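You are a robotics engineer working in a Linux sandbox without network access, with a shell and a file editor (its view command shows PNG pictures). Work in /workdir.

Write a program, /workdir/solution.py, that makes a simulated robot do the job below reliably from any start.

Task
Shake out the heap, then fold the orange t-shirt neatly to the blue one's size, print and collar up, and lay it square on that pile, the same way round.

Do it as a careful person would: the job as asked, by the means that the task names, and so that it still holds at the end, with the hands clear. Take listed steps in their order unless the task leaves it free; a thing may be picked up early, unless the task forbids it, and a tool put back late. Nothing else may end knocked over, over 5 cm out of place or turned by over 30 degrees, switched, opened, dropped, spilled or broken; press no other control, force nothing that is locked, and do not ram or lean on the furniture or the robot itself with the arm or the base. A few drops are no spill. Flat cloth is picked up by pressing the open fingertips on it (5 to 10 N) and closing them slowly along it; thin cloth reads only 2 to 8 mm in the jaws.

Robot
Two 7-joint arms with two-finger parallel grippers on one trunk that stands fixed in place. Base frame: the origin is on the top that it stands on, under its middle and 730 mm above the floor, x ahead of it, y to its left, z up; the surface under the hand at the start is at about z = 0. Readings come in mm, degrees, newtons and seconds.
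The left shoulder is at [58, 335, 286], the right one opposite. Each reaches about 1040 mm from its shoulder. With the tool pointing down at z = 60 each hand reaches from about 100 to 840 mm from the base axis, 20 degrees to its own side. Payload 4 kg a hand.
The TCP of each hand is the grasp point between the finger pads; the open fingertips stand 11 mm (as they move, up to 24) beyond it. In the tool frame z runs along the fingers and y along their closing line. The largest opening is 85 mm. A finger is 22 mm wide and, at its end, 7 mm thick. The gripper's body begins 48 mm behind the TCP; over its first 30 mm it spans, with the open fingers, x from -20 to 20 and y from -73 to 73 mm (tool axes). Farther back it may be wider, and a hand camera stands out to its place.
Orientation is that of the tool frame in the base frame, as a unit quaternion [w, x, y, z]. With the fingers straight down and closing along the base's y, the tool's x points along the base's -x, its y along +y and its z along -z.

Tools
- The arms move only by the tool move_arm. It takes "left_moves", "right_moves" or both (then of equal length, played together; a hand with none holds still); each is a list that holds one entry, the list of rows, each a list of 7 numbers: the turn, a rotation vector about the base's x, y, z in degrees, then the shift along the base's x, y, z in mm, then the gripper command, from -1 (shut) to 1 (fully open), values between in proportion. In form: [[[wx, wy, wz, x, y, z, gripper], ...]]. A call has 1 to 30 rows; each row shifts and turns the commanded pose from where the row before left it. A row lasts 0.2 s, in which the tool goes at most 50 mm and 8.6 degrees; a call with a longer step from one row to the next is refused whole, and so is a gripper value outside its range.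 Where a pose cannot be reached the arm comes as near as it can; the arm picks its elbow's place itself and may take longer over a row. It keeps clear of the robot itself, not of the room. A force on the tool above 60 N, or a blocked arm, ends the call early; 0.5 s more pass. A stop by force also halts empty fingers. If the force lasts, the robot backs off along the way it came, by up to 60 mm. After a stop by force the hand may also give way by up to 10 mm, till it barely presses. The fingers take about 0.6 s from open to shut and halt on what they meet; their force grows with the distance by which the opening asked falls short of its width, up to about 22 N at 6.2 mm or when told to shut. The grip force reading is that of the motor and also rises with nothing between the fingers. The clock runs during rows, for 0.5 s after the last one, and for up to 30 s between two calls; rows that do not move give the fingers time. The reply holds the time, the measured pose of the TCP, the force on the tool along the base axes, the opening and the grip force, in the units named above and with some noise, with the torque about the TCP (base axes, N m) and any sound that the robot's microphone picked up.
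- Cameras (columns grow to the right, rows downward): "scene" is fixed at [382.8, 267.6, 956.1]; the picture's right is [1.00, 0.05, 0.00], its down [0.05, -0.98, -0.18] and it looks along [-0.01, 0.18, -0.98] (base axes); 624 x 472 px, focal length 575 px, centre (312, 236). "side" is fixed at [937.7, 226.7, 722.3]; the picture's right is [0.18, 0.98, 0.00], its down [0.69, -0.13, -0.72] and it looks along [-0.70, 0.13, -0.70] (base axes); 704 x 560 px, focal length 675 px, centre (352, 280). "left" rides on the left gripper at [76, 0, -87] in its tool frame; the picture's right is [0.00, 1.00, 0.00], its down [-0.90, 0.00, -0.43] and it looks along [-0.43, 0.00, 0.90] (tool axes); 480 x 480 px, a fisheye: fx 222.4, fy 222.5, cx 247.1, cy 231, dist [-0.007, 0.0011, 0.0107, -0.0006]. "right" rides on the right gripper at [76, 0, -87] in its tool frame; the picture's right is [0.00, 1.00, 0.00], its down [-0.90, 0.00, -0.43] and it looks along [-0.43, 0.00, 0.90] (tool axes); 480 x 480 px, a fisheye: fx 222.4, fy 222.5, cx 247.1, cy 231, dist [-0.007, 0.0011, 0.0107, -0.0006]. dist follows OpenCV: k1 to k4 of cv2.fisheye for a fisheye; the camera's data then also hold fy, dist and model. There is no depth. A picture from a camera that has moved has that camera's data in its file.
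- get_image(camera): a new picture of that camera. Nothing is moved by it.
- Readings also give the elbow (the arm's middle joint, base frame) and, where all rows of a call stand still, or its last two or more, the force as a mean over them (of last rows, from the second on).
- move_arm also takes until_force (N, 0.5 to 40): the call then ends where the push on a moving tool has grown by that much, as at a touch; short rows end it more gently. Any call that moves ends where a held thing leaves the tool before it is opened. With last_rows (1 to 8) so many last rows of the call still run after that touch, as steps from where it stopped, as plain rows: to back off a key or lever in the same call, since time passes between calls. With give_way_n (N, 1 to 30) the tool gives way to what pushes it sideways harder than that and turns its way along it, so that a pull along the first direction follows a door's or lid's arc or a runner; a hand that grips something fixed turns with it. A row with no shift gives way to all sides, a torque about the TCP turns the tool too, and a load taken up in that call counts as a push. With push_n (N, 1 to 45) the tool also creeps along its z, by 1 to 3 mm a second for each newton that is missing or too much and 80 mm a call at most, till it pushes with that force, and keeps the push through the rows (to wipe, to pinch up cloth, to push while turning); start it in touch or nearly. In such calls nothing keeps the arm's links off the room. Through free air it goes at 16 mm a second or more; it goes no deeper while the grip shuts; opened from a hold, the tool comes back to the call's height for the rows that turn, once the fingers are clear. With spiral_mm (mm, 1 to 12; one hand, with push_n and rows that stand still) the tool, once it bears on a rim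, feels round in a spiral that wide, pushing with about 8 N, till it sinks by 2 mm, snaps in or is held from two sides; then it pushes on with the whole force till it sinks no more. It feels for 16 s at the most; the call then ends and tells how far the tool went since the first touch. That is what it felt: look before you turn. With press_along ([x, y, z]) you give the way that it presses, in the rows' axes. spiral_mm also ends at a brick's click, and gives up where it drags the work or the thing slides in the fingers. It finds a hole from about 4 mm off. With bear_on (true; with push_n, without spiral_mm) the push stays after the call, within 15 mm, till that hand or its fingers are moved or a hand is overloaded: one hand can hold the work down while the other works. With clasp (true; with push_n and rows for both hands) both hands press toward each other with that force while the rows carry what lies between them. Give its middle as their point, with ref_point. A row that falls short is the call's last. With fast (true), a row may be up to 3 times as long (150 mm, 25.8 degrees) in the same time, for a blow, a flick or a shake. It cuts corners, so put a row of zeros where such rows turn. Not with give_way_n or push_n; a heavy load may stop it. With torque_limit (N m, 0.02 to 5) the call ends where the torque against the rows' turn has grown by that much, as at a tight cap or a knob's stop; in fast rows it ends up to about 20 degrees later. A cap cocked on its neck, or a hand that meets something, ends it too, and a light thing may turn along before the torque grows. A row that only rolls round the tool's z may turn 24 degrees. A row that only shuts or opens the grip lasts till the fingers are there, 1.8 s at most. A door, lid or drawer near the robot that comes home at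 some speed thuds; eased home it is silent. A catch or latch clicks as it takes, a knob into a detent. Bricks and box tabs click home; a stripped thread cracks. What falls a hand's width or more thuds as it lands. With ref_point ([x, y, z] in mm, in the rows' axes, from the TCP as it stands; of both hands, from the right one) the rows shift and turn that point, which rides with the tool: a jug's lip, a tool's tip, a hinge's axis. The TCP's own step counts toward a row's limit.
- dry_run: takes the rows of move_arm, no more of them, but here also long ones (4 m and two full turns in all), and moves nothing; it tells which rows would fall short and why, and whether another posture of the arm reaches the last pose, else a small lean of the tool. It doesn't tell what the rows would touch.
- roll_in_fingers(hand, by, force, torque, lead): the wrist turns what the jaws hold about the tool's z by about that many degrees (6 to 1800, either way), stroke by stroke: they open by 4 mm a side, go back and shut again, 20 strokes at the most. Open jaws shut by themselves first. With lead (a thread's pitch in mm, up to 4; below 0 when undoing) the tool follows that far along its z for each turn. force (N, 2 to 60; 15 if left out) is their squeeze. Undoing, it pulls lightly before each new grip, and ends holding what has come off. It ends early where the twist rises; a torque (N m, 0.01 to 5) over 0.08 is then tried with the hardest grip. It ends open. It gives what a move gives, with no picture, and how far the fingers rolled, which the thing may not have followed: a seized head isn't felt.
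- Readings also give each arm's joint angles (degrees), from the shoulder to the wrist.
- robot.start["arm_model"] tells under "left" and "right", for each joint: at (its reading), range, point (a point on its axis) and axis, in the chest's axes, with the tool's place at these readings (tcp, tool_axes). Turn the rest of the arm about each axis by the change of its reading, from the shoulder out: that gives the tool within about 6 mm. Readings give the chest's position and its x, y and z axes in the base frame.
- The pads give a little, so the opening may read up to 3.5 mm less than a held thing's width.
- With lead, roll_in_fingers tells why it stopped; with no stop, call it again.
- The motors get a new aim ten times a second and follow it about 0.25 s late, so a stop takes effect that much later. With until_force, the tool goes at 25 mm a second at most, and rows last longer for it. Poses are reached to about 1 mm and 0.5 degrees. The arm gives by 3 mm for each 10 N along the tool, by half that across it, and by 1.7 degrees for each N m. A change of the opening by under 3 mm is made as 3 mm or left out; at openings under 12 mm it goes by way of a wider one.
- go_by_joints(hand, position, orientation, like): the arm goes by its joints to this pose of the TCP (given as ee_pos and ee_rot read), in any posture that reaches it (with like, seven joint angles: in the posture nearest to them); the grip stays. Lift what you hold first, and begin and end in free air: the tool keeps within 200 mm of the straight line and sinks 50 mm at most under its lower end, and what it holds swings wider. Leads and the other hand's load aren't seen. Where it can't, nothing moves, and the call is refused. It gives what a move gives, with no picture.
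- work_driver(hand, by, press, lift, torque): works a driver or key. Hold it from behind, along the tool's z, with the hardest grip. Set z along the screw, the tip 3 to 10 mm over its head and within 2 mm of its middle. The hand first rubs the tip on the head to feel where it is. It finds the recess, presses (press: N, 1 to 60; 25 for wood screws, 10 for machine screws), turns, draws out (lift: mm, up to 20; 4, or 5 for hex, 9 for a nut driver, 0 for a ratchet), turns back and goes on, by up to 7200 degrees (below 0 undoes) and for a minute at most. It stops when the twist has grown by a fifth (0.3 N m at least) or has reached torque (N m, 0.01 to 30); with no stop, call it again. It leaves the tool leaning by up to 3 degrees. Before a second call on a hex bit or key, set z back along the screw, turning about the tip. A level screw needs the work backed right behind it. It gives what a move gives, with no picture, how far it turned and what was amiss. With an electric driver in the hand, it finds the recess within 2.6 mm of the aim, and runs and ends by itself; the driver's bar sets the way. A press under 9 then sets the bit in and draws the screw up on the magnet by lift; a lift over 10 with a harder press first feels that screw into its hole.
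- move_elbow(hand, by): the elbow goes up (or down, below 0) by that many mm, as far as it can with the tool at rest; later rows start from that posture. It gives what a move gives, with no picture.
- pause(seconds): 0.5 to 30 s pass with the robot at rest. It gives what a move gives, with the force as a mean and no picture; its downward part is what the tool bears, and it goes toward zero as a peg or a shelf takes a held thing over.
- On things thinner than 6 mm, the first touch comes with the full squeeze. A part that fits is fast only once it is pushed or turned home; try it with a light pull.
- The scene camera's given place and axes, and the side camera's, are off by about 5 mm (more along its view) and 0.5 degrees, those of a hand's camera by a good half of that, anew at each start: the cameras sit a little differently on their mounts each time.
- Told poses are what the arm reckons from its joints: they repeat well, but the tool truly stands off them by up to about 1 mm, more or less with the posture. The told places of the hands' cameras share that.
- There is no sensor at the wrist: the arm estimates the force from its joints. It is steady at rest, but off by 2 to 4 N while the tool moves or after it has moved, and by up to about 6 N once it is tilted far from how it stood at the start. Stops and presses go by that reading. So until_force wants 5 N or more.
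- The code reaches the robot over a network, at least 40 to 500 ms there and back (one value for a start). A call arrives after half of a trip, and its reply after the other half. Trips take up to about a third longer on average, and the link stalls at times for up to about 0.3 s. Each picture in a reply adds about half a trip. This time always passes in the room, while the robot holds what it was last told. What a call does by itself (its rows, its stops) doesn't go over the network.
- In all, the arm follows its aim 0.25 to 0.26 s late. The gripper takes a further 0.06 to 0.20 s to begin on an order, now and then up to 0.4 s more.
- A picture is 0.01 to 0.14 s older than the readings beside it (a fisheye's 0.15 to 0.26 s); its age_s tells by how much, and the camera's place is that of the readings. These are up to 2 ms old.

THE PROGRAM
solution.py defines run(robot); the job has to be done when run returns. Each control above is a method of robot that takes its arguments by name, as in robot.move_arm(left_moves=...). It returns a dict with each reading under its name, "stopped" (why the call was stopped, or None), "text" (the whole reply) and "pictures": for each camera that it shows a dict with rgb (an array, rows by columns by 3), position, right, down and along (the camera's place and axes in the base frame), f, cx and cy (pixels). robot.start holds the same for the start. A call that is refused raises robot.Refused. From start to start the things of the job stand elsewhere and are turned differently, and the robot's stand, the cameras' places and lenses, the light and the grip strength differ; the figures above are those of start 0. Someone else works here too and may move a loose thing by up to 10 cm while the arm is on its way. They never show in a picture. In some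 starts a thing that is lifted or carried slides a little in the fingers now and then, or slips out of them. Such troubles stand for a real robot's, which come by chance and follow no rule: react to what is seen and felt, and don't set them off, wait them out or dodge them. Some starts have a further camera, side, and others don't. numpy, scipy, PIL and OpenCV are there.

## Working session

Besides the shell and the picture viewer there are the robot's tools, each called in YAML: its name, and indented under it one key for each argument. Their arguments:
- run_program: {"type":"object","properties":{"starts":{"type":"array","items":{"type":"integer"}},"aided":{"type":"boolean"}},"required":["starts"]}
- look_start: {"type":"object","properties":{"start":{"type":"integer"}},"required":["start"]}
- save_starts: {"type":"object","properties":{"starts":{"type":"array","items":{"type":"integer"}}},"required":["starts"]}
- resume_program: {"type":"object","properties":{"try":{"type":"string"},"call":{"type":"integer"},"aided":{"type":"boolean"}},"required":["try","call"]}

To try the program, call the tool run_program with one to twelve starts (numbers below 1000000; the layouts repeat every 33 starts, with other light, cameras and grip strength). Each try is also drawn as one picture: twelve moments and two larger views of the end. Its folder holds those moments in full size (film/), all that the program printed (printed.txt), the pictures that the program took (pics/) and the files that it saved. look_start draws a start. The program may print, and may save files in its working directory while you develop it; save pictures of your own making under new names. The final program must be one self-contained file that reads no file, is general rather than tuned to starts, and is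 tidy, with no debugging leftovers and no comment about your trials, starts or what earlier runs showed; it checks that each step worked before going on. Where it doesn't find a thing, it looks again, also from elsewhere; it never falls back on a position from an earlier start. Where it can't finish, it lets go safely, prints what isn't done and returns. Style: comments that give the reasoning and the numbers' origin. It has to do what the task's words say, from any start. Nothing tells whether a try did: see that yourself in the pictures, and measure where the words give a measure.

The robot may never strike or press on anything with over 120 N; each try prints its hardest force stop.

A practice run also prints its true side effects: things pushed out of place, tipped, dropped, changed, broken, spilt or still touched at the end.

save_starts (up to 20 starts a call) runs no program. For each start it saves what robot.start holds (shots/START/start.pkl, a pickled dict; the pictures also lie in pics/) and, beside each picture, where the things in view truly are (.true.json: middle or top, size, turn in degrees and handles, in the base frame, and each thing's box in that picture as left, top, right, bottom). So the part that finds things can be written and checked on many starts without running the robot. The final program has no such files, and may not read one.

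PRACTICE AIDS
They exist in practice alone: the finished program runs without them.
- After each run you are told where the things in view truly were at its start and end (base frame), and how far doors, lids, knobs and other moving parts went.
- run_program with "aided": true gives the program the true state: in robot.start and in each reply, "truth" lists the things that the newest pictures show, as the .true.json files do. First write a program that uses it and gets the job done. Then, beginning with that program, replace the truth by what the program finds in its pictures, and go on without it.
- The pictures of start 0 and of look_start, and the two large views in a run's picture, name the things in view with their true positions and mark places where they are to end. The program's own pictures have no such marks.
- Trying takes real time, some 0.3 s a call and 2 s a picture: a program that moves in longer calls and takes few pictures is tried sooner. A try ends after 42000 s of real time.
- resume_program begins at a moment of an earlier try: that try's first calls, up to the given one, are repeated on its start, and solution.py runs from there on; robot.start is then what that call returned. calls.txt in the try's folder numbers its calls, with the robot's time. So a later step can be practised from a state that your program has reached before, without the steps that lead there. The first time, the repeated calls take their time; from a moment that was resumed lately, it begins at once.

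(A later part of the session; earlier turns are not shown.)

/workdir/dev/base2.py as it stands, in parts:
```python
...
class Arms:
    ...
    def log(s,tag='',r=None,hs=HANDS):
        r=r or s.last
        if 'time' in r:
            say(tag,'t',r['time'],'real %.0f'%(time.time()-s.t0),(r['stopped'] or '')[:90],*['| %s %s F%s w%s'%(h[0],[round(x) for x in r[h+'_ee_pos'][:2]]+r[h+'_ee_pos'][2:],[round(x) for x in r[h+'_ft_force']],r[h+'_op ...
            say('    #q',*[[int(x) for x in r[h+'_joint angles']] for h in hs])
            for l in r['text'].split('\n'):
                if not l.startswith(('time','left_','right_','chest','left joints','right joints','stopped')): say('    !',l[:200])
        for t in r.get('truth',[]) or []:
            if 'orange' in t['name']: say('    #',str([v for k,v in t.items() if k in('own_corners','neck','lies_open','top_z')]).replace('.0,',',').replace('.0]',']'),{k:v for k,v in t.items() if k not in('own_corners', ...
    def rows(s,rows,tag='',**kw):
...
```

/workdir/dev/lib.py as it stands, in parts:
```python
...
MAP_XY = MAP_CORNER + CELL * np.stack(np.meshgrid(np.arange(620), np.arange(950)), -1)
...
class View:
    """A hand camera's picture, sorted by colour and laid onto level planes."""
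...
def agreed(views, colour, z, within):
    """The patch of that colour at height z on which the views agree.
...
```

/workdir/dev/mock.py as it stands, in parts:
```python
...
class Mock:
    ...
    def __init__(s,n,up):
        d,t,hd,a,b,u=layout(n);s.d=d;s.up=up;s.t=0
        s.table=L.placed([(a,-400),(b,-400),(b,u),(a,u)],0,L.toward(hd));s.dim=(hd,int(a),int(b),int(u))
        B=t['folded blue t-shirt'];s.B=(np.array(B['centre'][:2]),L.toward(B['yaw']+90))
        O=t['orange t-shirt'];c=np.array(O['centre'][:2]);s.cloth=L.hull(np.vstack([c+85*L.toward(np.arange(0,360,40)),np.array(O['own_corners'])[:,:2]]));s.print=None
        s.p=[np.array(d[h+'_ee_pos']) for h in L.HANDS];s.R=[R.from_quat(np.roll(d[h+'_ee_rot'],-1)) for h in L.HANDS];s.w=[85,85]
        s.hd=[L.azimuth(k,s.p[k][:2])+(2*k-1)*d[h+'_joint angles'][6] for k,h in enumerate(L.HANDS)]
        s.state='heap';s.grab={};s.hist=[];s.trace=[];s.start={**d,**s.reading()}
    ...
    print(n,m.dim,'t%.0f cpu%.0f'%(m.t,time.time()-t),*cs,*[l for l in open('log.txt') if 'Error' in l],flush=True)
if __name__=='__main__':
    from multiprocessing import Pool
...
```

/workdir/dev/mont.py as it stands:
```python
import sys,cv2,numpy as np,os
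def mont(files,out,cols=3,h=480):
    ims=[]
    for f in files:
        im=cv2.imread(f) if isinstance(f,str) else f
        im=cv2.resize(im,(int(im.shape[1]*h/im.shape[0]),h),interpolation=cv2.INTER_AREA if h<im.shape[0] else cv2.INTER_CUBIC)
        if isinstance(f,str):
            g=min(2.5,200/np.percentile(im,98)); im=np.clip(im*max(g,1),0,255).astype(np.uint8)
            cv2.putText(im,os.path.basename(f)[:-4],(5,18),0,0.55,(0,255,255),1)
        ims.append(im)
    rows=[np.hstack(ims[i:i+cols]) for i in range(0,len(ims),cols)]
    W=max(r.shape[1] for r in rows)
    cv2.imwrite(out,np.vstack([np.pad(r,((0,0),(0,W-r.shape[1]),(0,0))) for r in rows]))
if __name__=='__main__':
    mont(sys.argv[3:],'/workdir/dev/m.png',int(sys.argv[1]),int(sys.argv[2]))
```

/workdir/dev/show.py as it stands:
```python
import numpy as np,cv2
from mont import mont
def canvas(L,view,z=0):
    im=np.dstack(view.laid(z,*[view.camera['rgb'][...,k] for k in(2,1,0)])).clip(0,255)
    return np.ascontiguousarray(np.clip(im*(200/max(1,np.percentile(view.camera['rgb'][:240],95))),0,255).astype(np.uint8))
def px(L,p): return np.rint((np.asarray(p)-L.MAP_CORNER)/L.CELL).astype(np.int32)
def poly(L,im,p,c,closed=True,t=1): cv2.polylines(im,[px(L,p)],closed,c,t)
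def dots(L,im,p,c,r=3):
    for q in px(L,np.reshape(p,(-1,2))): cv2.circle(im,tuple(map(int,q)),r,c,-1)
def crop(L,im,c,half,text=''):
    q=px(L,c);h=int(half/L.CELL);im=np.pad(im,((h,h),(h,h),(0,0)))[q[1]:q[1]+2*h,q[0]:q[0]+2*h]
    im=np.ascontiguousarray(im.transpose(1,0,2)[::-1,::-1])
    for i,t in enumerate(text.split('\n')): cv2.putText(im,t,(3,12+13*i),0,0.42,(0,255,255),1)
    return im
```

run_program:
  starts: [69,77,83,89,95,97,66,68,88,91,92,80]
  aided: true

```text
start 69: the program ran to its end; ended at 281 s after 121 calls; force stops 0; side effects: none; picture: runs/006_start69/film.png
truly, at the start (base frame, mm): orange t-shirt middle [590.0, 329.0, 32.0], its own corners (two of the hem, then the upper outer ends) [[629.0, 378.0, 1.0], [591.0, 338.0, 2.0], [492.0, 374.0, 1.0], [678.0, 320.0, 1.0]], the middle of its top edge [519.0, 272.0, 4.0], 20% lying open; folded blue t-shirt middle [356.0, 478.0, 31.0], turned 109.0 degrees; folded green t-shirt middle [359.0, 484.0, 10.0], turned 106.0 degrees
truly, at the end (base frame, mm): orange t-shirt middle [413.0, 75.0, 5.0], its own corners (two of the hem, then the upper outer ends) [[348.0, -175.0, 11.0], [158.0, 12.0, 16.0], [312.0, 243.0, 1.0], [658.0, 2.0, 6.0]], the middle of its top edge [544.0, 230.0, 2.0], 91% lying open; linen napkin middle [721.0, -272.0, 131.0], its own corners [[725.0, -40.0, 132.0], [508.0, -252.0, 134.0], [712.0, -481.0, 131.0], [931.0, -269.0, 131.0]], 100% lying open; iron heat dial middle [1036.0, 46.0, 209.0], turned to 0.0 degrees (shut 0.0, open 270.0); iron middle [1046.0, 57.0, 206.0], turned -135.0 degrees
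truly, parts that move: iron heat dial turns from 0 (shut) to 270 (open) degrees: 0 at the start, 0 to 0 on the way, 0 at the end
Starting over: the fingers hold no cloth.
Starting over: the fingers hold no cloth.
Starting over: the fingers hold no cloth.
Starting over: the fingers hold no cloth.
Starting over: the fingers hold no cloth.

start 77: the program ran to its end; ended at 199 s after 76 calls; force stops 0; side effects: wt tee is still touched; picture: runs/006_start77/film.png
truly, at the start (base frame, mm): orange t-shirt middle [647.0, 357.0, 32.0], its own corners (two of the hem, then the upper outer ends) [[703.0, 384.0, 1.0], [652.0, 365.0, 2.0], [577.0, 439.0, 1.0], [722.0, 311.0, 1.0]], the middle of its top edge [558.0, 336.0, 4.0], 19% lying open; folded blue t-shirt middle [408.0, 550.0, 31.0], turned 144.0 degrees; folded green t-shirt middle [404.0, 551.0, 10.0], turned 141.0 degrees
truly, at the end (base frame, mm): orange t-shirt middle [366.0, -38.0, 12.0], its own corners (two of the hem, then the upper outer ends) [[368.0, -280.0, 21.0], [330.0, -89.0, 1.0], [313.0, 138.0, 20.0], [453.0, 43.0, 28.0]], the middle of its top edge [445.0, 102.0, 14.0], 39% lying open; badge stand leaflet middle [271.0, -307.0, -207.0], turned -135.0 degrees; linen napkin middle [756.0, -236.0, 131.0], its own corners [[761.0, -5.0, 132.0], [543.0, -216.0, 134.0], [747.0, -446.0, 131.0], [966.0, -234.0, 131.0]], 100% lying open; hub leaflet middle [579.0, 1.0, -207.0], turned -135.0 degrees; folded blue t-shirt middle [408.0, 550.0, 31.0], turned 144.0 degrees; folded green t-shirt middle [404.0, 551.0, 10.0], turned 141.0 degrees
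Starting over: the fingers hold no cloth.
Starting over: the fingers hold no cloth.

start 83: the program ran to its end; ended at 202 s after 91 calls; force stops 3, the hardest at 155 N; side effects: none; picture: runs/006_start83/film.png
truly, at the start (base frame, mm): orange t-shirt middle [446.0, 237.0, 32.0], its own corners (two of the hem, then the upper outer ends) [[479.0, 289.0, 1.0], [446.0, 246.0, 2.0], [344.0, 271.0, 1.0], [534.0, 237.0, 1.0]], the middle of its top edge [381.0, 172.0, 4.0], 20% lying open; folded blue t-shirt middle [316.0, 461.0, 31.0], turned 142.0 degrees; folded green t-shirt middle [312.0, 462.0, 10.0], turned 140.0 degrees
truly, at the end (base frame, mm): orange t-shirt middle [413.0, -82.0, 9.0], its own corners (two of the hem, then the upper outer ends) [[509.0, -237.0, -74.0], [470.0, -14.0, 15.0], [354.0, 89.0, 6.0], [587.0, -96.0, 1.0]], the middle of its top edge [382.0, 59.0, 2.0], 42% lying open; folded blue t-shirt middle [316.0, 461.0, 31.0], turned 142.0 degrees; folded green t-shirt middle [312.0, 462.0, 10.0], turned 140.0 degrees
truly, parts that move: iron heat dial turns from 0 (shut) to 270 (open) degrees: 0 at the start, 0 to 0 on the way, 0 at the end
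Starting over: a move ended early (stopped in row 20 (right hand): the force on the tool passed its limit at 61 N (the readings are from after the stop); the commanded pose is now the measured one).
Starting over: a move ended early (stopped in row 19 (right hand): the force on the tool passed its limit at 111 N (the readings are from after the stop); the commanded pose is now the measured one).
Starting over: a move ended early (stopped in row 16 (right hand): the force on the tool passed its limit at 155 N (the readings are from after the stop); the commanded pose is now the measured one).

start 89: the program ran to its end; ended at 215 s after 93 calls; force stops 4, the hardest at 94 N; side effects: wt tee is still touched; picture: runs/006_start89/film.png
truly, at the start (base frame, mm): orange t-shirt middle [527.0, 333.0, 32.0], its own corners (two of the hem, then the upper outer ends) [[545.0, 392.0, 1.0], [525.0, 342.0, 2.0], [420.0, 338.0, 1.0], [613.0, 357.0, 1.0]], the middle of its top edge [483.0, 253.0, 4.0], 20% lying open; folded blue t-shirt middle [325.0, 499.0, 31.0], turned 150.0 degrees; folded green t-shirt middle [321.0, 499.0, 10.0], turned 148.0 degrees
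truly, at the end (base frame, mm): orange t-shirt middle [276.0, 189.0, 308.0], its own corners (two of the hem, then the upper outer ends) [[160.0, 75.0, 507.0], [377.0, 299.0, 516.0], [438.0, 306.0, 183.0], [176.0, 53.0, 180.0]], the middle of its top edge [290.0, 179.0, 109.0], 13% lying open
Starting over: a move ended early (stopped in row 7 (right hand): the force on the tool passed its limit at 88 N (the readings are from after the stop); the commanded pose is now the measured one).
Starting over: a move ended early (stopped in row 7 (right hand): the force on the tool passed its limit at 74 N (the readings are from after the stop); the commanded pose is now the measured one).
Starting over: a move ended early (stopped in row 7 (right hand): the force on the tool passed its limit at 75 N (the readings are from after the stop); the commanded pose is now the measured one).
Starting over: a move ended early (stopped in row 7 (right hand): the force on the tool passed its limit at 94 N (the readings are from after the stop); the commanded pose is now the measured one).

start 95: the program ran to its end; ended at 197 s after 82 calls; force stops 4, the hardest at 125 N; side effects: wt tee is still touched; picture: runs/006_start95/film.png
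truly, at the start (base frame, mm): orange t-shirt middle [477.0, 298.0, 32.0], its own corners (two of the hem, then the upper outer ends) [[506.0, 352.0, 1.0], [476.0, 307.0, 2.0], [373.0, 325.0, 1.0], [565.0, 303.0, 1.0]], the middle of its top edge [416.0, 229.0, 4.0], 20% lying open; folded blue t-shirt middle [290.0, 406.0, 31.0], turned 154.0 degrees; folded green t-shirt middle [285.0, 408.0, 10.0], turned 151.0 degrees
truly, at the end (base frame, mm): orange t-shirt middle [358.0, -79.0, 15.0], its own corners (two of the hem, then the upper outer ends) [[344.0, 143.0, 2.0], [282.0, 7.0, 2.0], [417.0, -245.0, 1.0], [406.0, 75.0, 12.0]], the middle of its top edge [430.0, -186.0, 2.0], 35% lying open; linen napkin middle [615.0, -378.0, 131.0], its own corners [[619.0, -146.0, 132.0], [401.0, -358.0, 134.0], [606.0, -587.0, 131.0], [825.0, -375.0, 131.0]], 100% lying open; folded blue t-shirt middle [290.0, 406.0, 31.0], turned 154.0 degrees; folded green t-shirt middle [285.0, 408.0, 10.0], turned 151.0 degrees
truly, parts that move: iron heat dial turns from 0 (shut) to 270 (open) degrees: 0 at the start, 0 to 0 on the way, 0 at the end
Starting over: a move ended early (stopped in row 18 (right hand): the force on the tool passed its limit at 60 N (the readings are from after the stop); the commanded pose is now the measured one).
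Starting over: a move ended early (stopped in row 21 (right hand): the force on the tool passed its limit at 125 N (the readings are from after the stop); the commanded pose is now the measured one).
Starting over: a move ended early (stopped in row 16 (right hand): the force on the tool passed its limit at 89 N (the readings are from after the stop); the commanded pose is now the measured one).

start 97: the program ran to its end; ended at 227 s after 102 calls; force stops 3, the hardest at 96 N; side effects: wt tee is still touched; picture: runs/006_start97/film.png
truly, at the start (base frame, mm): orange t-shirt middle [609.0, 302.0, 32.0], its own corners (two of the hem, then the upper outer ends) [[651.0, 347.0, 1.0], [611.0, 311.0, 2.0], [515.0, 354.0, 1.0], [696.0, 285.0, 1.0]], the middle of its top edge [533.0, 250.0, 4.0], 20% lying open; folded blue t-shirt middle [270.0, 473.0, 31.0], turned 140.0 degrees; folded green t-shirt middle [265.0, 475.0, 10.0], turned 138.0 degrees
truly, at the end (base frame, mm): orange t-shirt middle [364.0, -52.0, 16.0], its own corners (two of the hem, then the upper outer ends) [[472.0, -81.0, 13.0], [388.0, -286.0, 17.0], [373.0, -64.0, 1.0], [421.0, 145.0, 1.0]], the middle of its top edge [316.0, 69.0, 1.0], 42% lying open; linen napkin middle [686.0, -307.0, 131.0], its own corners [[690.0, -75.0, 132.0], [472.0, -287.0, 134.0], [677.0, -516.0, 131.0], [896.0, -304.0, 131.0]], 100% lying open
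Starting over: a move ended early (stopped in row 7 (right hand): the force on the tool passed its limit at 75 N (the readings are from after the stop); the commanded pose is now the measured one).
Starting over: the fingers hold no cloth.
Starting over: a move ended early (stopped in row 7 (right hand): the force on the tool passed its limit at 60 N (the readings are from after the stop); the commanded pose is now the measured one).
Starting over: a move ended early (stopped in row 16 (right hand): the force on the tool passed its limit at 96 N (the readings are from after the stop); the commanded pose is now the measured one).
Starting over: a move ended early (stopped in row 15 (left hand): the held thing left the tool; the commanded pose is now the measured one).

start 66: the program ran to its end; ended at 189 s after 85 calls; force stops 8, the hardest at 98 N; side effects: none; picture: runs/006_start66/film.png
truly, at the start (base frame, mm): orange t-shirt middle [509.0, 285.0, 32.0], its own corners (two of the hem, then the upper outer ends) [[557.0, 323.0, 1.0], [512.0, 294.0, 2.0], [423.0, 350.0, 1.0], [593.0, 256.0, 1.0]], the middle of its top edge [426.0, 245.0, 4.0], 20% lying open; folded blue t-shirt middle [277.0, 468.0, 31.0], turned 133.0 degrees; folded green t-shirt middle [271.0, 477.0, 10.0], turned 130.0 degrees
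truly, at the end (base frame, mm): orange t-shirt middle [411.0, 116.0, 4.0], its own corners (two of the hem, then the upper outer ends) [[463.0, -136.0, 21.0], [666.0, 70.0, 19.0], [413.0, 308.0, 20.0], [174.0, 28.0, 8.0]], the middle of its top edge [277.0, 258.0, 2.0], 93% lying open; linen napkin middle [613.0, -304.0, 131.0], its own corners [[623.0, -72.0, 132.0], [401.0, -276.0, 134.0], [598.0, -513.0, 131.0], [823.0, -306.0, 131.0]], 100% lying open; iron middle [940.0, 21.0, 206.0], turned -135.0 degrees
Starting over: a move ended early (stopped in row 7 (right hand): the force on the tool passed its limit at 98 N (the readings are from after the stop); the commanded pose is now the measured one).
Starting over: a move ended early (stopped in row 7 (right hand): the force on the tool passed its limit at 72 N (the readings are from after the stop); the commanded pose is now the measured one).
Starting over: a move ended early (stopped in row 10 (right hand): the force on the tool passed its limit at 67 N (the readings are from after the stop); the commanded pose is now the measured one).
Starting over: a move ended early (stopped in row 9 (right hand): the force on the tool passed its limit at 62 N (the readings are from after the stop); the commanded pose is now the measured one).
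Starting over: a move ended early (stopped in row 18 (right hand): the force on the tool passed its limit at 73 N (the readings are from after the stop); the commanded pose is now the measured one).
Starting over: a move ended early (stopped in row 17 (right hand): the force on the tool passed its limit at 60 N (the readings are from after the stop); the commanded pose is now the measured one).
Starting over: a move ended early (stopped in row 17 (right hand): the force on the tool passed its limit at 72 N (the readings are from after the stop); the commanded pose is now the measured one).
Starting over: a move ended early (stopped in row 17 (right hand): the force on the tool passed its limit at 73 N (the readings are from after the stop); the commanded pose is now the measured one).
Not done: too many steps went wrong.

start 68: the program ran to its end; ended at 184 s after 77 calls; force stops 3, the hardest at 88 N; side effects: napkin was pushed out of place; napkin is still touched; picture: runs/006_start68/film.png
truly, at the start (base frame, mm): orange t-shirt middle [578.0, 386.0, 32.0], its own corners (two of the hem, then the upper outer ends) [[605.0, 441.0, 1.0], [577.0, 395.0, 2.0], [472.0, 408.0, 1.0], [666.0, 395.0, 1.0]], the middle of its top edge [520.0, 314.0, 4.0], 20% lying open; folded blue t-shirt middle [297.0, 524.0, 31.0], turned 154.0 degrees; folded green t-shirt middle [292.0, 526.0, 10.0], turned 151.0 degrees
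truly, at the end (base frame, mm): orange t-shirt middle [283.0, 70.0, 5.0], its own corners (two of the hem, then the upper outer ends) [[403.0, -155.0, 2.0], [514.0, 144.0, 11.0], [268.0, 341.0, 1.0], [176.0, -136.0, 2.0]], the middle of its top edge [297.0, 94.0, 2.0], 72% lying open; linen napkin middle [335.0, -141.0, 201.0], its own corners [[384.0, -114.0, 127.0], [319.0, -148.0, 396.0], [316.0, -176.0, 139.0], [290.0, -95.0, 29.0]], 14% lying open
Starting over: a move ended early (stopped in row 7 (right hand): the force on the tool passed its limit at 60 N (the readings are from after the stop); the commanded pose is now the measured one).
Starting over: a move ended early (stopped in row 7 (right hand): the force on the tool passed its limit at 84 N (the readings are from after the stop); the commanded pose is now the measured one).
Starting over: a move ended early (stopped in row 7 (right hand): the force on the tool passed its limit at 88 N (the readings are from after the stop); the commanded pose is now the measured one).

start 88: the program ran to its end; ended at 228 s after 102 calls; force stops 7, the hardest at 312 N; side effects: none; picture: runs/006_start88/film.png
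truly, at the start (base frame, mm): orange t-shirt middle [524.0, 428.0, 32.0], its own corners (two of the hem, then the upper outer ends) [[558.0, 480.0, 1.0], [524.0, 438.0, 2.0], [422.0, 463.0, 1.0], [613.0, 427.0, 1.0]], the middle of its top edge [459.0, 364.0, 4.0], 19% lying open; folded blue t-shirt middle [285.0, 554.0, 31.0], turned 128.0 degrees; folded green t-shirt middle [276.0, 566.0, 10.0], turned 125.0 degrees
truly, at the end (base frame, mm): orange t-shirt middle [433.0, -10.0, 8.0], its own corners (two of the hem, then the upper outer ends) [[657.0, -22.0, -17.0], [482.0, 211.0, 2.0], [255.0, 156.0, 1.0], [479.0, -206.0, -54.0]], the middle of its top edge [410.0, 1.0, 2.0], 61% lying open; linen napkin middle [650.0, -272.0, 131.0], its own corners [[655.0, -40.0, 132.0], [437.0, -252.0, 134.0], [641.0, -481.0, 131.0], [860.0, -269.0, 131.0]], 100% lying open; iron heat dial middle [965.0, 46.0, 209.0], turned to 0.0 degrees (shut 0.0, open 270.0); iron middle [976.0, 57.0, 206.0], turned -135.0 degrees; folded blue t-shirt middle [285.0, 554.0, 31.0], turned 128.0 degrees
truly, parts that move: iron heat dial turns from 0 (shut) to 270 (open) degrees: 0 at the start, 0 to 0 on the way, 0 at the end
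Starting over: a move ended early (stopped in row 6 (right hand): the force on the tool passed its limit at 80 N (the readings are from after the stop); the commanded pose is now the measured one).
Starting over: a move ended early (stopped in row 7 (right hand): the force on the tool passed its limit at 60 N (the readings are from after the stop); the commanded pose is now the measured one).
Starting over: a move ended early (stopped in row 6 (right hand): the force on the tool passed its limit at 312 N (the readings are from after the stop); the commanded pose is now the measured one).
Starting over: a move ended early (stopped in row 16 (right hand): the force on the tool passed its limit at 84 N (the readings are from after the stop); the commanded pose is now the measured one).
Starting over: a move ended early (out of reach).
Starting over: a move ended early (out of reach).
Starting over: a move ended early (stopped in row 15 (right hand): the force on the tool passed its limit at 65 N (the readings are from after the stop); the commanded pose is now the measured one).
Starting over: the fingers hold no cloth.
Not done: too many steps went wrong.

start 91: the program ran to its end; ended at 206 s after 78 calls; force stops 3, the hardest at 110 N; side effects: wt tee is still touched; picture: runs/006_start91/film.png
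truly, at the start (base frame, mm): orange t-shirt middle [474.0, 251.0, 32.0], its own corners (two of the hem, then the upper outer ends) [[508.0, 302.0, 1.0], [474.0, 260.0, 2.0], [372.0, 287.0, 1.0], [562.0, 249.0, 1.0]], the middle of its top edge [407.0, 188.0, 4.0], 20% lying open; folded blue t-shirt middle [287.0, 497.0, 31.0], turned 135.0 degrees; folded green t-shirt middle [281.0, 505.0, 10.0], turned 132.0 degrees
truly, at the end (base frame, mm): orange t-shirt middle [394.0, 32.0, 14.0], its own corners (two of the hem, then the upper outer ends) [[435.0, -19.0, 1.0], [442.0, -130.0, 12.0], [365.0, -169.0, 2.0], [370.0, 289.0, 24.0]], the middle of its top edge [302.0, 58.0, 2.0], 45% lying open; folded blue t-shirt middle [287.0, 497.0, 31.0], turned 135.0 degrees; folded green t-shirt middle [281.0, 505.0, 10.0], turned 132.0 degrees; linen napkin middle [579.0, -342.0, 131.0], its own corners [[584.0, -111.0, 132.0], [366.0, -323.0, 134.0], [571.0, -552.0, 131.0], [790.0, -340.0, 131.0]], 100% lying open
truly, parts that move: iron heat dial turns from 0 (shut) to 270 (open) degrees: 0 at the start, 0 to 0 on the way, 0 at the end
Starting over: a move ended early (stopped in row 21 (right hand): the force on the tool passed its limit at 102 N (the readings are from after the stop); the commanded pose is now the measured one).
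Starting over: a move ended early (stopped in row 6 (right hand): the force on the tool passed its limit at 110 N (the readings are from after the stop); the commanded pose is now the measured one).
Starting over: a move ended early (stopped in row 21 (right hand): the force on the tool passed its limit at 99 N (the readings are from after the stop); the commanded pose is now the measured one).

start 92: the program ran to its end; ended at 111 s after 61 calls; force stops 8, the hardest at 80 N; side effects: none; picture: runs/006_start92/film.png
truly, at the start (base frame, mm): orange t-shirt middle [580.0, 369.0, 32.0], its own corners (two of the hem, then the upper outer ends) [[615.0, 420.0, 1.0], [580.0, 379.0, 2.0], [479.0, 408.0, 1.0], [668.0, 366.0, 1.0]], the middle of its top edge [512.0, 307.0, 4.0], 20% lying open; folded blue t-shirt middle [279.0, 525.0, 31.0], turned 118.0 degrees; folded green t-shirt middle [278.0, 533.0, 10.0], turned 115.0 degrees
truly, at the end (base frame, mm): orange t-shirt middle [407.0, 107.0, 13.0], its own corners (two of the hem, then the upper outer ends) [[519.0, -91.0, 4.0], [430.0, -78.0, 7.0], [319.0, 126.0, 1.0], [322.0, 54.0, 13.0]], the middle of its top edge [373.0, 291.0, 21.0], 37% lying open; linen napkin middle [650.0, -272.0, 131.0], its own corners [[655.0, -40.0, 132.0], [437.0, -252.0, 134.0], [641.0, -481.0, 131.0], [860.0, -269.0, 131.0]], 100% lying open; folded blue t-shirt middle [279.0, 525.0, 31.0], turned 118.0 degrees; folded green t-shirt middle [278.0, 533.0, 10.0], turned 115.0 degrees
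Starting over: a move ended early (stopped in row 7 (right hand): the force on the tool passed its limit at 74 N (the readings are from after the stop); the commanded pose is now the measured one).
Starting over: a move ended early (stopped in row 9 (right hand): the force on the tool passed its limit at 73 N (the readings are from after the stop); the commanded pose is now the measured one).
Starting over: a move ended early (stopped in row 8 (right hand): the force on the tool passed its limit at 76 N (the readings are from after the stop); the commanded pose is now the measured one).
Starting over: a move ended early (stopped in row 8 (right hand): the force on the tool passed its limit at 60 N (the readings are from after the stop); the commanded pose is now the measured one).
Starting over: a move ended early (stopped in row 8 (right hand): the force on the tool passed its limit at 76 N (the readings are from after the stop); the commanded pose is now the measured one).
Starting over: a move ended early (stopped in row 8 (right hand): the force on the tool passed its limit at 75 N (the readings are from after the stop); the commanded pose is now the measured one).
Starting over: a move ended early (stopped in row 8 (right hand): the force on the tool passed its limit at 60 N (the readings are from after the stop); the commanded pose is now the measured one).
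Starting over: a move ended early (stopped in row 8 (right hand): the force on the tool passed its limit at 80 N (the readings are from after the stop); the commanded pose is now the measured one).
Not done: too many steps went wrong.

start 80: the program ran to its end; ended at 217 s after 92 calls; force stops 1, the hardest at 142 N; side effects: none; picture: runs/006_start80/film.png
truly, at the start (base frame, mm): orange t-shirt middle [509.0, -83.0, 32.0], its own corners (two of the hem, then the upper outer ends) [[571.0, -77.0, 1.0], [516.0, -78.0, 2.0], [473.0, 18.0, 1.0], [563.0, -153.0, 1.0]], the middle of its top edge [418.0, -72.0, 4.0], 20% lying open; iron heat dial middle [615.0, -600.0, 209.0], turned to 0.0 degrees (shut 0.0, open 270.0); iron middle [630.0, -600.0, 206.0], turned -180.0 degrees; folded blue t-shirt middle [498.0, 231.0, 31.0], turned 81.0 degrees; folded green t-shirt middle [501.0, 245.0, 10.0], turned 79.0 degrees
truly, at the end (base frame, mm): orange t-shirt middle [447.0, -57.0, 6.0], its own corners (two of the hem, then the upper outer ends) [[229.0, 11.0, 15.0], [314.0, 152.0, 17.0], [637.0, 70.0, 7.0], [555.0, -127.0, 13.0]], the middle of its top edge [604.0, -183.0, 2.0], 75% lying open; folded blue t-shirt middle [540.0, 223.0, 31.0], turned 56.0 degrees; folded green t-shirt middle [514.0, 255.0, 10.0], turned 72.0 degrees
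truly, parts that move: iron heat dial turns from 0 (shut) to 270 (open) degrees: 0 at the start, 0 to 0 on the way, 0 at the end
Starting over: a move ended early (stopped in row 4 (right hand): the force on the tool passed its limit at 142 N (the readings are from after the stop); the commanded pose is now the measured one).
```

```bash
cd /workdir/runs; grep -v '#T' 006_start92/log.txt | cut -c1-200 | head -48; echo; grep -A2 -h "passed its limit" 006_start*/log.txt | grep -v 'SETBACK\|#T\|^--\|!\|^plan' | grep -A1 'passed its' | grep -v '^--' | sed 's/stopped in //; s/: the force on the tool passed its limit//; s/(the read.*//; s/real [0-9]*//' | paste - - | cut -c1-260 | awk 'NR%2==1'
```

```text
variant {'TOE': 0.3, 'BITE': 25, 'LEAD': 50}
pile 2 [182,216] off [-3,-1] 0.3
plan look 150 0.4 own 0.0 cpu 0.0
3 survey.look [19] t 5.3 real 23 | [230,122] z385.9 F[-1,1,0] w45.3 | [327,-54] z402.9 F[1,0,-2] w45.3 
    #q [38,-18,-14,108,2,74,1] [65,10,24,79,-4,92,5]
4 raise_elbow.go_by_joints left[61,-18,0,109,0,75,-8] t 7.0 real 29 | [229,122] z386.4 F[-1,1,0] w45.3 | [327,-54] z402.9 F[1,0,-2] w45.3 
    #q [55,-18,-3,108,7,74,-6] [65,10,24,79,-4,92,5]
plan look 10 0.4 own 0.1 cpu 0.0
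7 find_orange.look [5] t 10.8 real 45 | [511,372] z402.5 F[-1,0,0] w45.3 | [532,201] z389.0 F[0,0,-1] w45.3 
    #q [20,22,43,66,-15,98,13] [48,44,20,33,-30,84,9]
8 raise_elbow.go_by_joints left[-6,20,0,65,0,95,0] t 14.3 real 56 | [511,374] z403.2 F[-2,1,0] w45.3 | [532,201] z389.0 F[0,1,-1] w45.3 
    #q [-5,19,1,65,0,96,0] [48,44,20,33,-30,84,9]
cloth 10 overlap 0.182 up True [447,580] -49 hems 0
plan look 10 0.3 own 0.0 cpu 0.0
11 find_pile.look [1] t 16.9 real 68 | [465,394] z403.0 F[-1,-1,1] w45.3 | [491,222] z387.7 F[1,1,-2] w45.3 
    #q [-8,13,2,74,-1,93,1] [52,43,20,34,-28,86,8]
pile 13 [178,217] off [0,-5] -0.1
plan trail_out 8 4.1 own 0.0 cpu 0.0
14 trail_out.pinch [12] t 21.7 real 117 | [514,301] z70.6 F[-2,0,1] w35.1 | [391,-520] z374.5 F[0,0,0] w45.3 
    #q [5,36,-4,105,13,38,7] [16,13,58,85,-11,88,13]
15 trail_out.pinch [10] t 24.3 real 263 | [515,301] z26.4 F[-4,-2,8] w35.7 | [391,-519] z374.3 F[0,0,0] w45.3 
    #q [6,42,-2,106,14,31,5] [16,13,58,85,-11,88,13]
16 trail_out.pinch [5] t 26.0 real 381 | [522,313] z28.5 F[-3,-3,11] w3.9 | [391,-519] z374.3 F[0,0,0] w45.3 
    #q [4,42,-3,106,14,31,7] [16,13,58,85,-11,88,13]
plan trail_plan 20 0.8 own 0.7 cpu 0.0
17 trail_out.carry [16] t 30.0 real 570 | [372,-181] z559.5 F[-1,0,-1] w3.6 | [391,-520] z374.3 F[-1,0,-1] w45.3 
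    #q [52,22,-13,42,7,84,-62] [16,13,58,85,-11,88,13]
18 shake.carry [6] t 33.7 real 700 | [373,-180] z560.0 F[-1,-1,0] w3.6 | [391,-519] z374.4 F[0,1,0] w45.3 
    #q [52,21,-13,42,7,84,-61] [16,12,58,85,-11,88,13]
20 trail_out.carry [21] t 39.5 real 914 | [380,288] z45.0 F[0,-1,0] w3.6 | [391,-520] z374.3 F[0,2,-1] w45.3 
    #q [1,31,-8,129,10,21,-17] [16,13,58,85,-11,88,13]
plan look 0 0.0 own 0.0 cpu 0.0
21 trail_out.look [6] t 42.1 real 1006 | [380,288] z44.9 F[-1,-1,0] w3.6 | [319,-141] z402.9 F[-1,2,-1] w45.3 
    #q [1,31,-8,129,10,21,-17] [54,0,18,89,0,91,0]
cloth 22 overlap 0.323 up False [411,-87] 86 hems 0
23 shake_out.let_go [8] t 45.7 real 1069 | [380,288] z183.5 F[-2,0,0] w55.2 | [318,-141] z414.8 F[1,1,0] w55.2 
    #q [-4,12,-12,119,3,49,-11] [54,0,18,86,0,93,0]
plan trail_out 1 0.5 own 0.0 cpu 0.0
24 trail_out.pinch [7] t 48.0 real 1076 | [390,521] z373.5 F[-1,-1,-1] w45.3 | [509,-89] z109.3 F[-2,0,2] w35.7 stopped in row 7 (right hand): the force on the tool passed its limit at 74 N (the readi
    #q [-26,9,5,84,-1,87,1] [41,38,24,94,-23,49,13]
    ! stops so far: 1, the hardest at 74 N
SETBACK a move ended early (stopped in row 7 (right hand): the force on the tool passed its limit at 74 N (the readings are from after the stop); the commanded pose is now the measured one)
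25 finish.let_go [6] t 50.0 real 1082 | [391,520] z385.0 F[-1,-2,-1] w55.2 | [508,-89] z184.7 F[1,1,0] w54.9 
    #q [-26,9,6,82,-1,89,1] [41,32,25,89,-20,60,10]
    ! stops so far: 1, the hardest at 74 N
plan look 9 0.3 own 0.0 cpu 0.0
26 find_orange.look [6] t 52.6 real 1089 | [322,99] z403.1 F[-1,0,0] w45.3 | [264,-112] z385.3 F[0,2,-1] w44.7 
    #q [14,6,-31,83,3,92,-3] [58,-15,13,106,-2,72,1]

20 lay_out.pinch [7] t 37.0  | [379,288] z44.6 F[1,-1,1] w2.3 | [456,-181] z119.3 F[-2,4,1] w71.8 row 7 (right hand) at 98 N 	    #q [18,31,15,130,-21,22,14] [40,30,26,108,-17,46,9]
48 lay_out.release [10] t 101.3  | [653,83] z52.5 F[-6,4,5] w45.2 | [442,-127] z54.7 F[-2,1,1] w44.9 row 10 (right hand) at 67 N 	    #q [31,60,22,58,-22,66,-55] [28,38,0,105,1,39,18]
67 lay_out.pinch [18] t 145.9  | [662,67] z101.7 F[-2,3,2] w44.9 | [478,-123] z104.9 F[-1,0,3] w45.2 row 18 (right hand) at 73 N 	    #q [21,54,-4,58,2,63,110] [38,34,14,103,-6,42,-157]
78 lay_out.pinch [17] t 173.3  | [653,70] z88.5 F[1,1,0] w44.9 | [472,-124] z104.3 F[0,1,1] w44.9 row 17 (right hand) at 72 N 	    #q [21,57,-6,55,5,68,107] [46,35,26,103,-17,44,-146]
22 lay_out.pinch [7] t 47.4  | [379,287] z43.7 F[2,-2,-1] w2.4 | [428,-181] z112.6 F[0,0,1] w45.2 row 7 (right hand) at 60 N 	    #q [2,31,-7,130,10,20,-17] [40,29,27,113,-20,44,19]
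52 lay_out.pinch [7] t 120.9  | [378,288] z44.8 F[2,-1,-1] w2.4 | [490,-167] z121.5 F[-1,4,4] w62.0 row 7 (right hand) at 88 N 	    #q [10,30,3,130,-5,20,-2] [33,32,16,100,-10,48,-3]
26 lay_out.carry [20] t 54.2  | [176,147] z63.8 F[0,-2,-1] w3.2 | [409,-250] z71.8 F[0,0,0] w2.9 row 20 (right hand) at 61 N 	    #q [71,24,17,140,-13,26,-60] [35,30,28,124,-23,30,29]
85 lay_out.carry [20] t 192.3  | [221,198] z113.9 F[-1,-4,0] w3.5 | [488,-230] z147.7 F[-2,2,4] w1.9 row 16 (right hand) at 155 N 	    #q [16,14,-27,138,10,35,-74] [9,26,-6,106,4,44,21]
35 lay_out.pinch [7] t 78.6  | [378,289] z45.1 F[0,1,-1] w3.7 | [423,-175] z110.6 F[-1,0,3] w35.5 row 7 (right hand) at 60 N 	    #q [-9,32,-22,129,30,23,-38] [42,29,31,114,-26,44,20]
73 lay_out.carry [20] t 167.7  | [234,237] z119.4 F[2,-2,0] w3.0 | [493,-172] z157.1 F[-2,2,7] w3.7 row 16 (right hand) at 84 N 	    #q [16,12,-14,138,5,38,-77] [19,26,-1,103,1,44,29]
85 finish.let_go [7] t 194.6  | [485,196] z73.2 F[1,0,0] w50.0 | [634,-5] z104.5 F[-2,0,1] w45.1 row 3 (right hand) at 60 N 	    #q [38,39,32,105,-29,46,-117] [24,57,-14,54,13,68,90]
19 lay_out.pinch [7] t 41.9  | [380,258] z43.1 F[0,0,-1] w2.4 | [471,-204] z109.3 F[-1,1,2] w45.1 row 7 (right hand) at 88 N 	    #q [26,32,19,129,-26,23,15] [32,30,21,109,-16,41,27]
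47 lay_out.pinch [7] t 108.0  | [379,258] z44.2 F[-1,1,-1] w5.2 | [471,-198] z108.6 F[-1,1,3] w45.1 row 7 (right hand) at 75 N 	    #q [18,31,8,129,-12,21,0] [40,33,34,108,-28,46,30]
27 trail_out.carry [21] t 67.3  | [389,520] z374.4 F[0,1,-3] w45.2 | [373,-246] z58.8 F[3,2,-4] w4.0 row 21 (right hand) at 102 N 	    #q [8,10,47,86,-7,87,9] [58,35,41,130,-17,24,-10]
53 trail_out.carry [21] t 136.6  | [390,521] z373.5 F[0,1,-2] w44.8 | [367,-225] z67.7 F[1,0,0] w3.2 row 21 (right hand) at 99 N 	    #q [7,11,47,85,-8,87,10] [18,27,0,128,0,25,-19]
29 trail_out.pinch [9] t 56.5  | [390,521] z374.4 F[0,-1,0] w45.3 | [510,-91] z110.7 F[-1,-1,4] w34.8 row 9 (right hand) at 73 N 	    #q [-24,9,7,84,-1,87,2] [42,39,26,94,-26,51,15]
39 trail_out.pinch [8] t 73.0  | [389,521] z373.0 F[0,-3,0] w45.3 | [507,-90] z113.2 F[0,1,2] w34.8 row 8 (right hand) at 60 N 	    #q [-22,9,10,84,-2,87,2] [41,40,28,91,-30,57,22]
49 trail_out.pinch [8] t 89.8  | [388,521] z374.0 F[-2,-1,-2] w45.3 | [510,-91] z112.0 F[-2,1,3] w34.8 row 8 (right hand) at 75 N 	    #q [-21,9,12,84,-2,87,2] [45,40,32,93,-32,55,24]
59 trail_out.pinch [8] t 106.9  | [390,520] z374.3 F[-3,-2,-2] w45.3 | [512,-91] z110.4 F[0,0,0] w35.1 row 8 (right hand) at 80 N 	    #q [-20,9,13,84,-2,87,2] [48,40,35,94,-32,53,21]
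48 trail_out.carry [21] t 116.0  | [389,522] z372.5 F[1,1,0] w45.1 | [382,-281] z48.4 F[0,1,1] w3.1 row 21 (right hand) at 125 N 	    #q [-21,9,12,84,-2,87,3] [13,30,5,129,-7,22,-2]
82 trail_out.carry [21] t 197.2  | [388,521] z373.2 F[1,0,-1] w44.7 | [381,-281] z47.9 F[0,1,1] w4.0 row 21 (right hand) at 74 N 	    #q [-21,9,12,84,-2,87,2] [0,31,-11,128,15,22,-24]
58 lay_out.pinch [7] t 123.1  | [379,259] z44.5 F[-1,-1,2] w2.6 | [432,-223] z85.4 F[0,2,-1] w35.3 row 7 (right hand) at 60 N 	    #q [-1,32,-18,128,24,23,-36] [38,31,33,118,-31,38,34]
```

View /workdir/runs/006_start92/film.png

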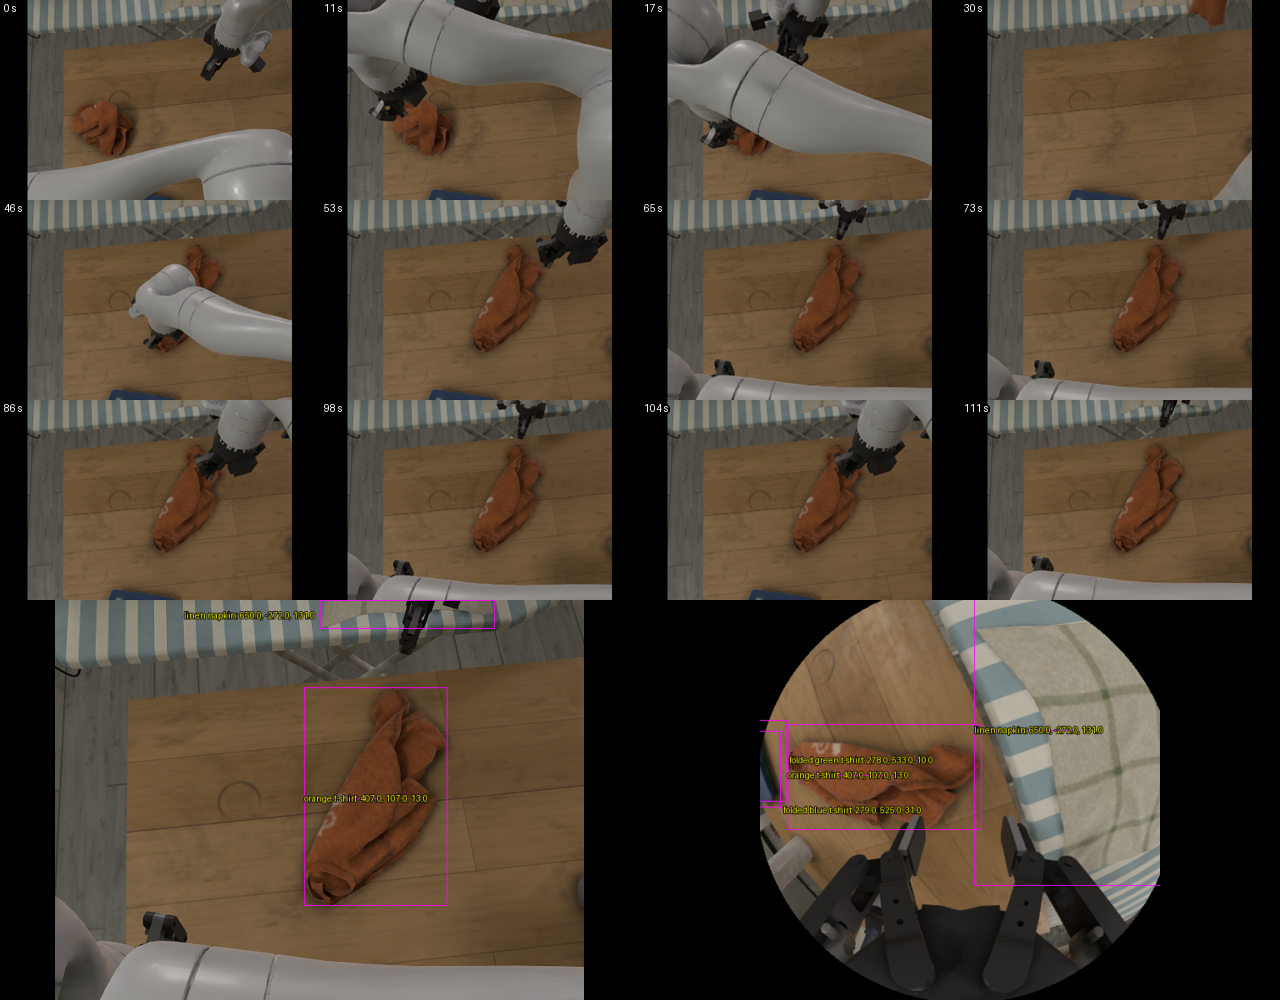

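```bash
cd /workdir/dev; cat > seq.py <<'E'
import sys,pickle,glob,numpy as np,lib as L
from show import *
def load(f):
    d=pickle.load(open(f,'rb'));V=[]
    for p,c in d['views']:
        v=L.View(p);v.layers['clear']=c-.5;V.append(v)
    d['V']=V;d['table']=np.unpackbits(d['table'])[:L.MAP_XY[...,0].size].reshape(L.MAP_XY.shape[:2])>0;return d
def tile(f,half=320,z=5,k=0):
    d=load(f);T=d['T'];im=canvas(L,d['V'][k],z)
    if T:
        for p,c in zip(T['own_corners']+[T['neck']],[(255,0,0),(255,255,0),(0,255,0),(0,255,255),(255,255,255)]):dots(L,im,p[:2],c,3 if half>250 else 1)
        c=T['centre'][:2]
    else:
        m=L.agreed(d['V'],'orange',5,d['table']);c=L.MAP_XY[m].mean(0) if m.any() else L.MIDDLE
    return crop(L,im,c,half,f.split('start')[1].replace('/look_',':')[:-4]+' t%d'%d['t']+(' %.2f'%T['lies_open'] if T else '')),T
if __name__=='__main__':
    run,cols,h=sys.argv[1],int(sys.argv[2]),int(sys.argv[3]);ims=[]
    for s in sys.argv[4:]:
        row=[];last=None
        for f in sorted(glob.glob(f'../runs/{run}_start{s}/look_*.pkl'))[2:]:
            im,T=tile(f);q=np.array(T['own_corners']) if T else np.random.rand(1)*1e5
            if last is not None and np.abs(q-last).max()>12:row.append(im)
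            last=q
        ims+=row+[im*0]*(-len(row)%cols)
    mont(ims,'m.png',cols,h)
E
python seq.py 006 9 200 69 77 83 89 95 97 66 68 88 91 80
```

```text
(no output)
```

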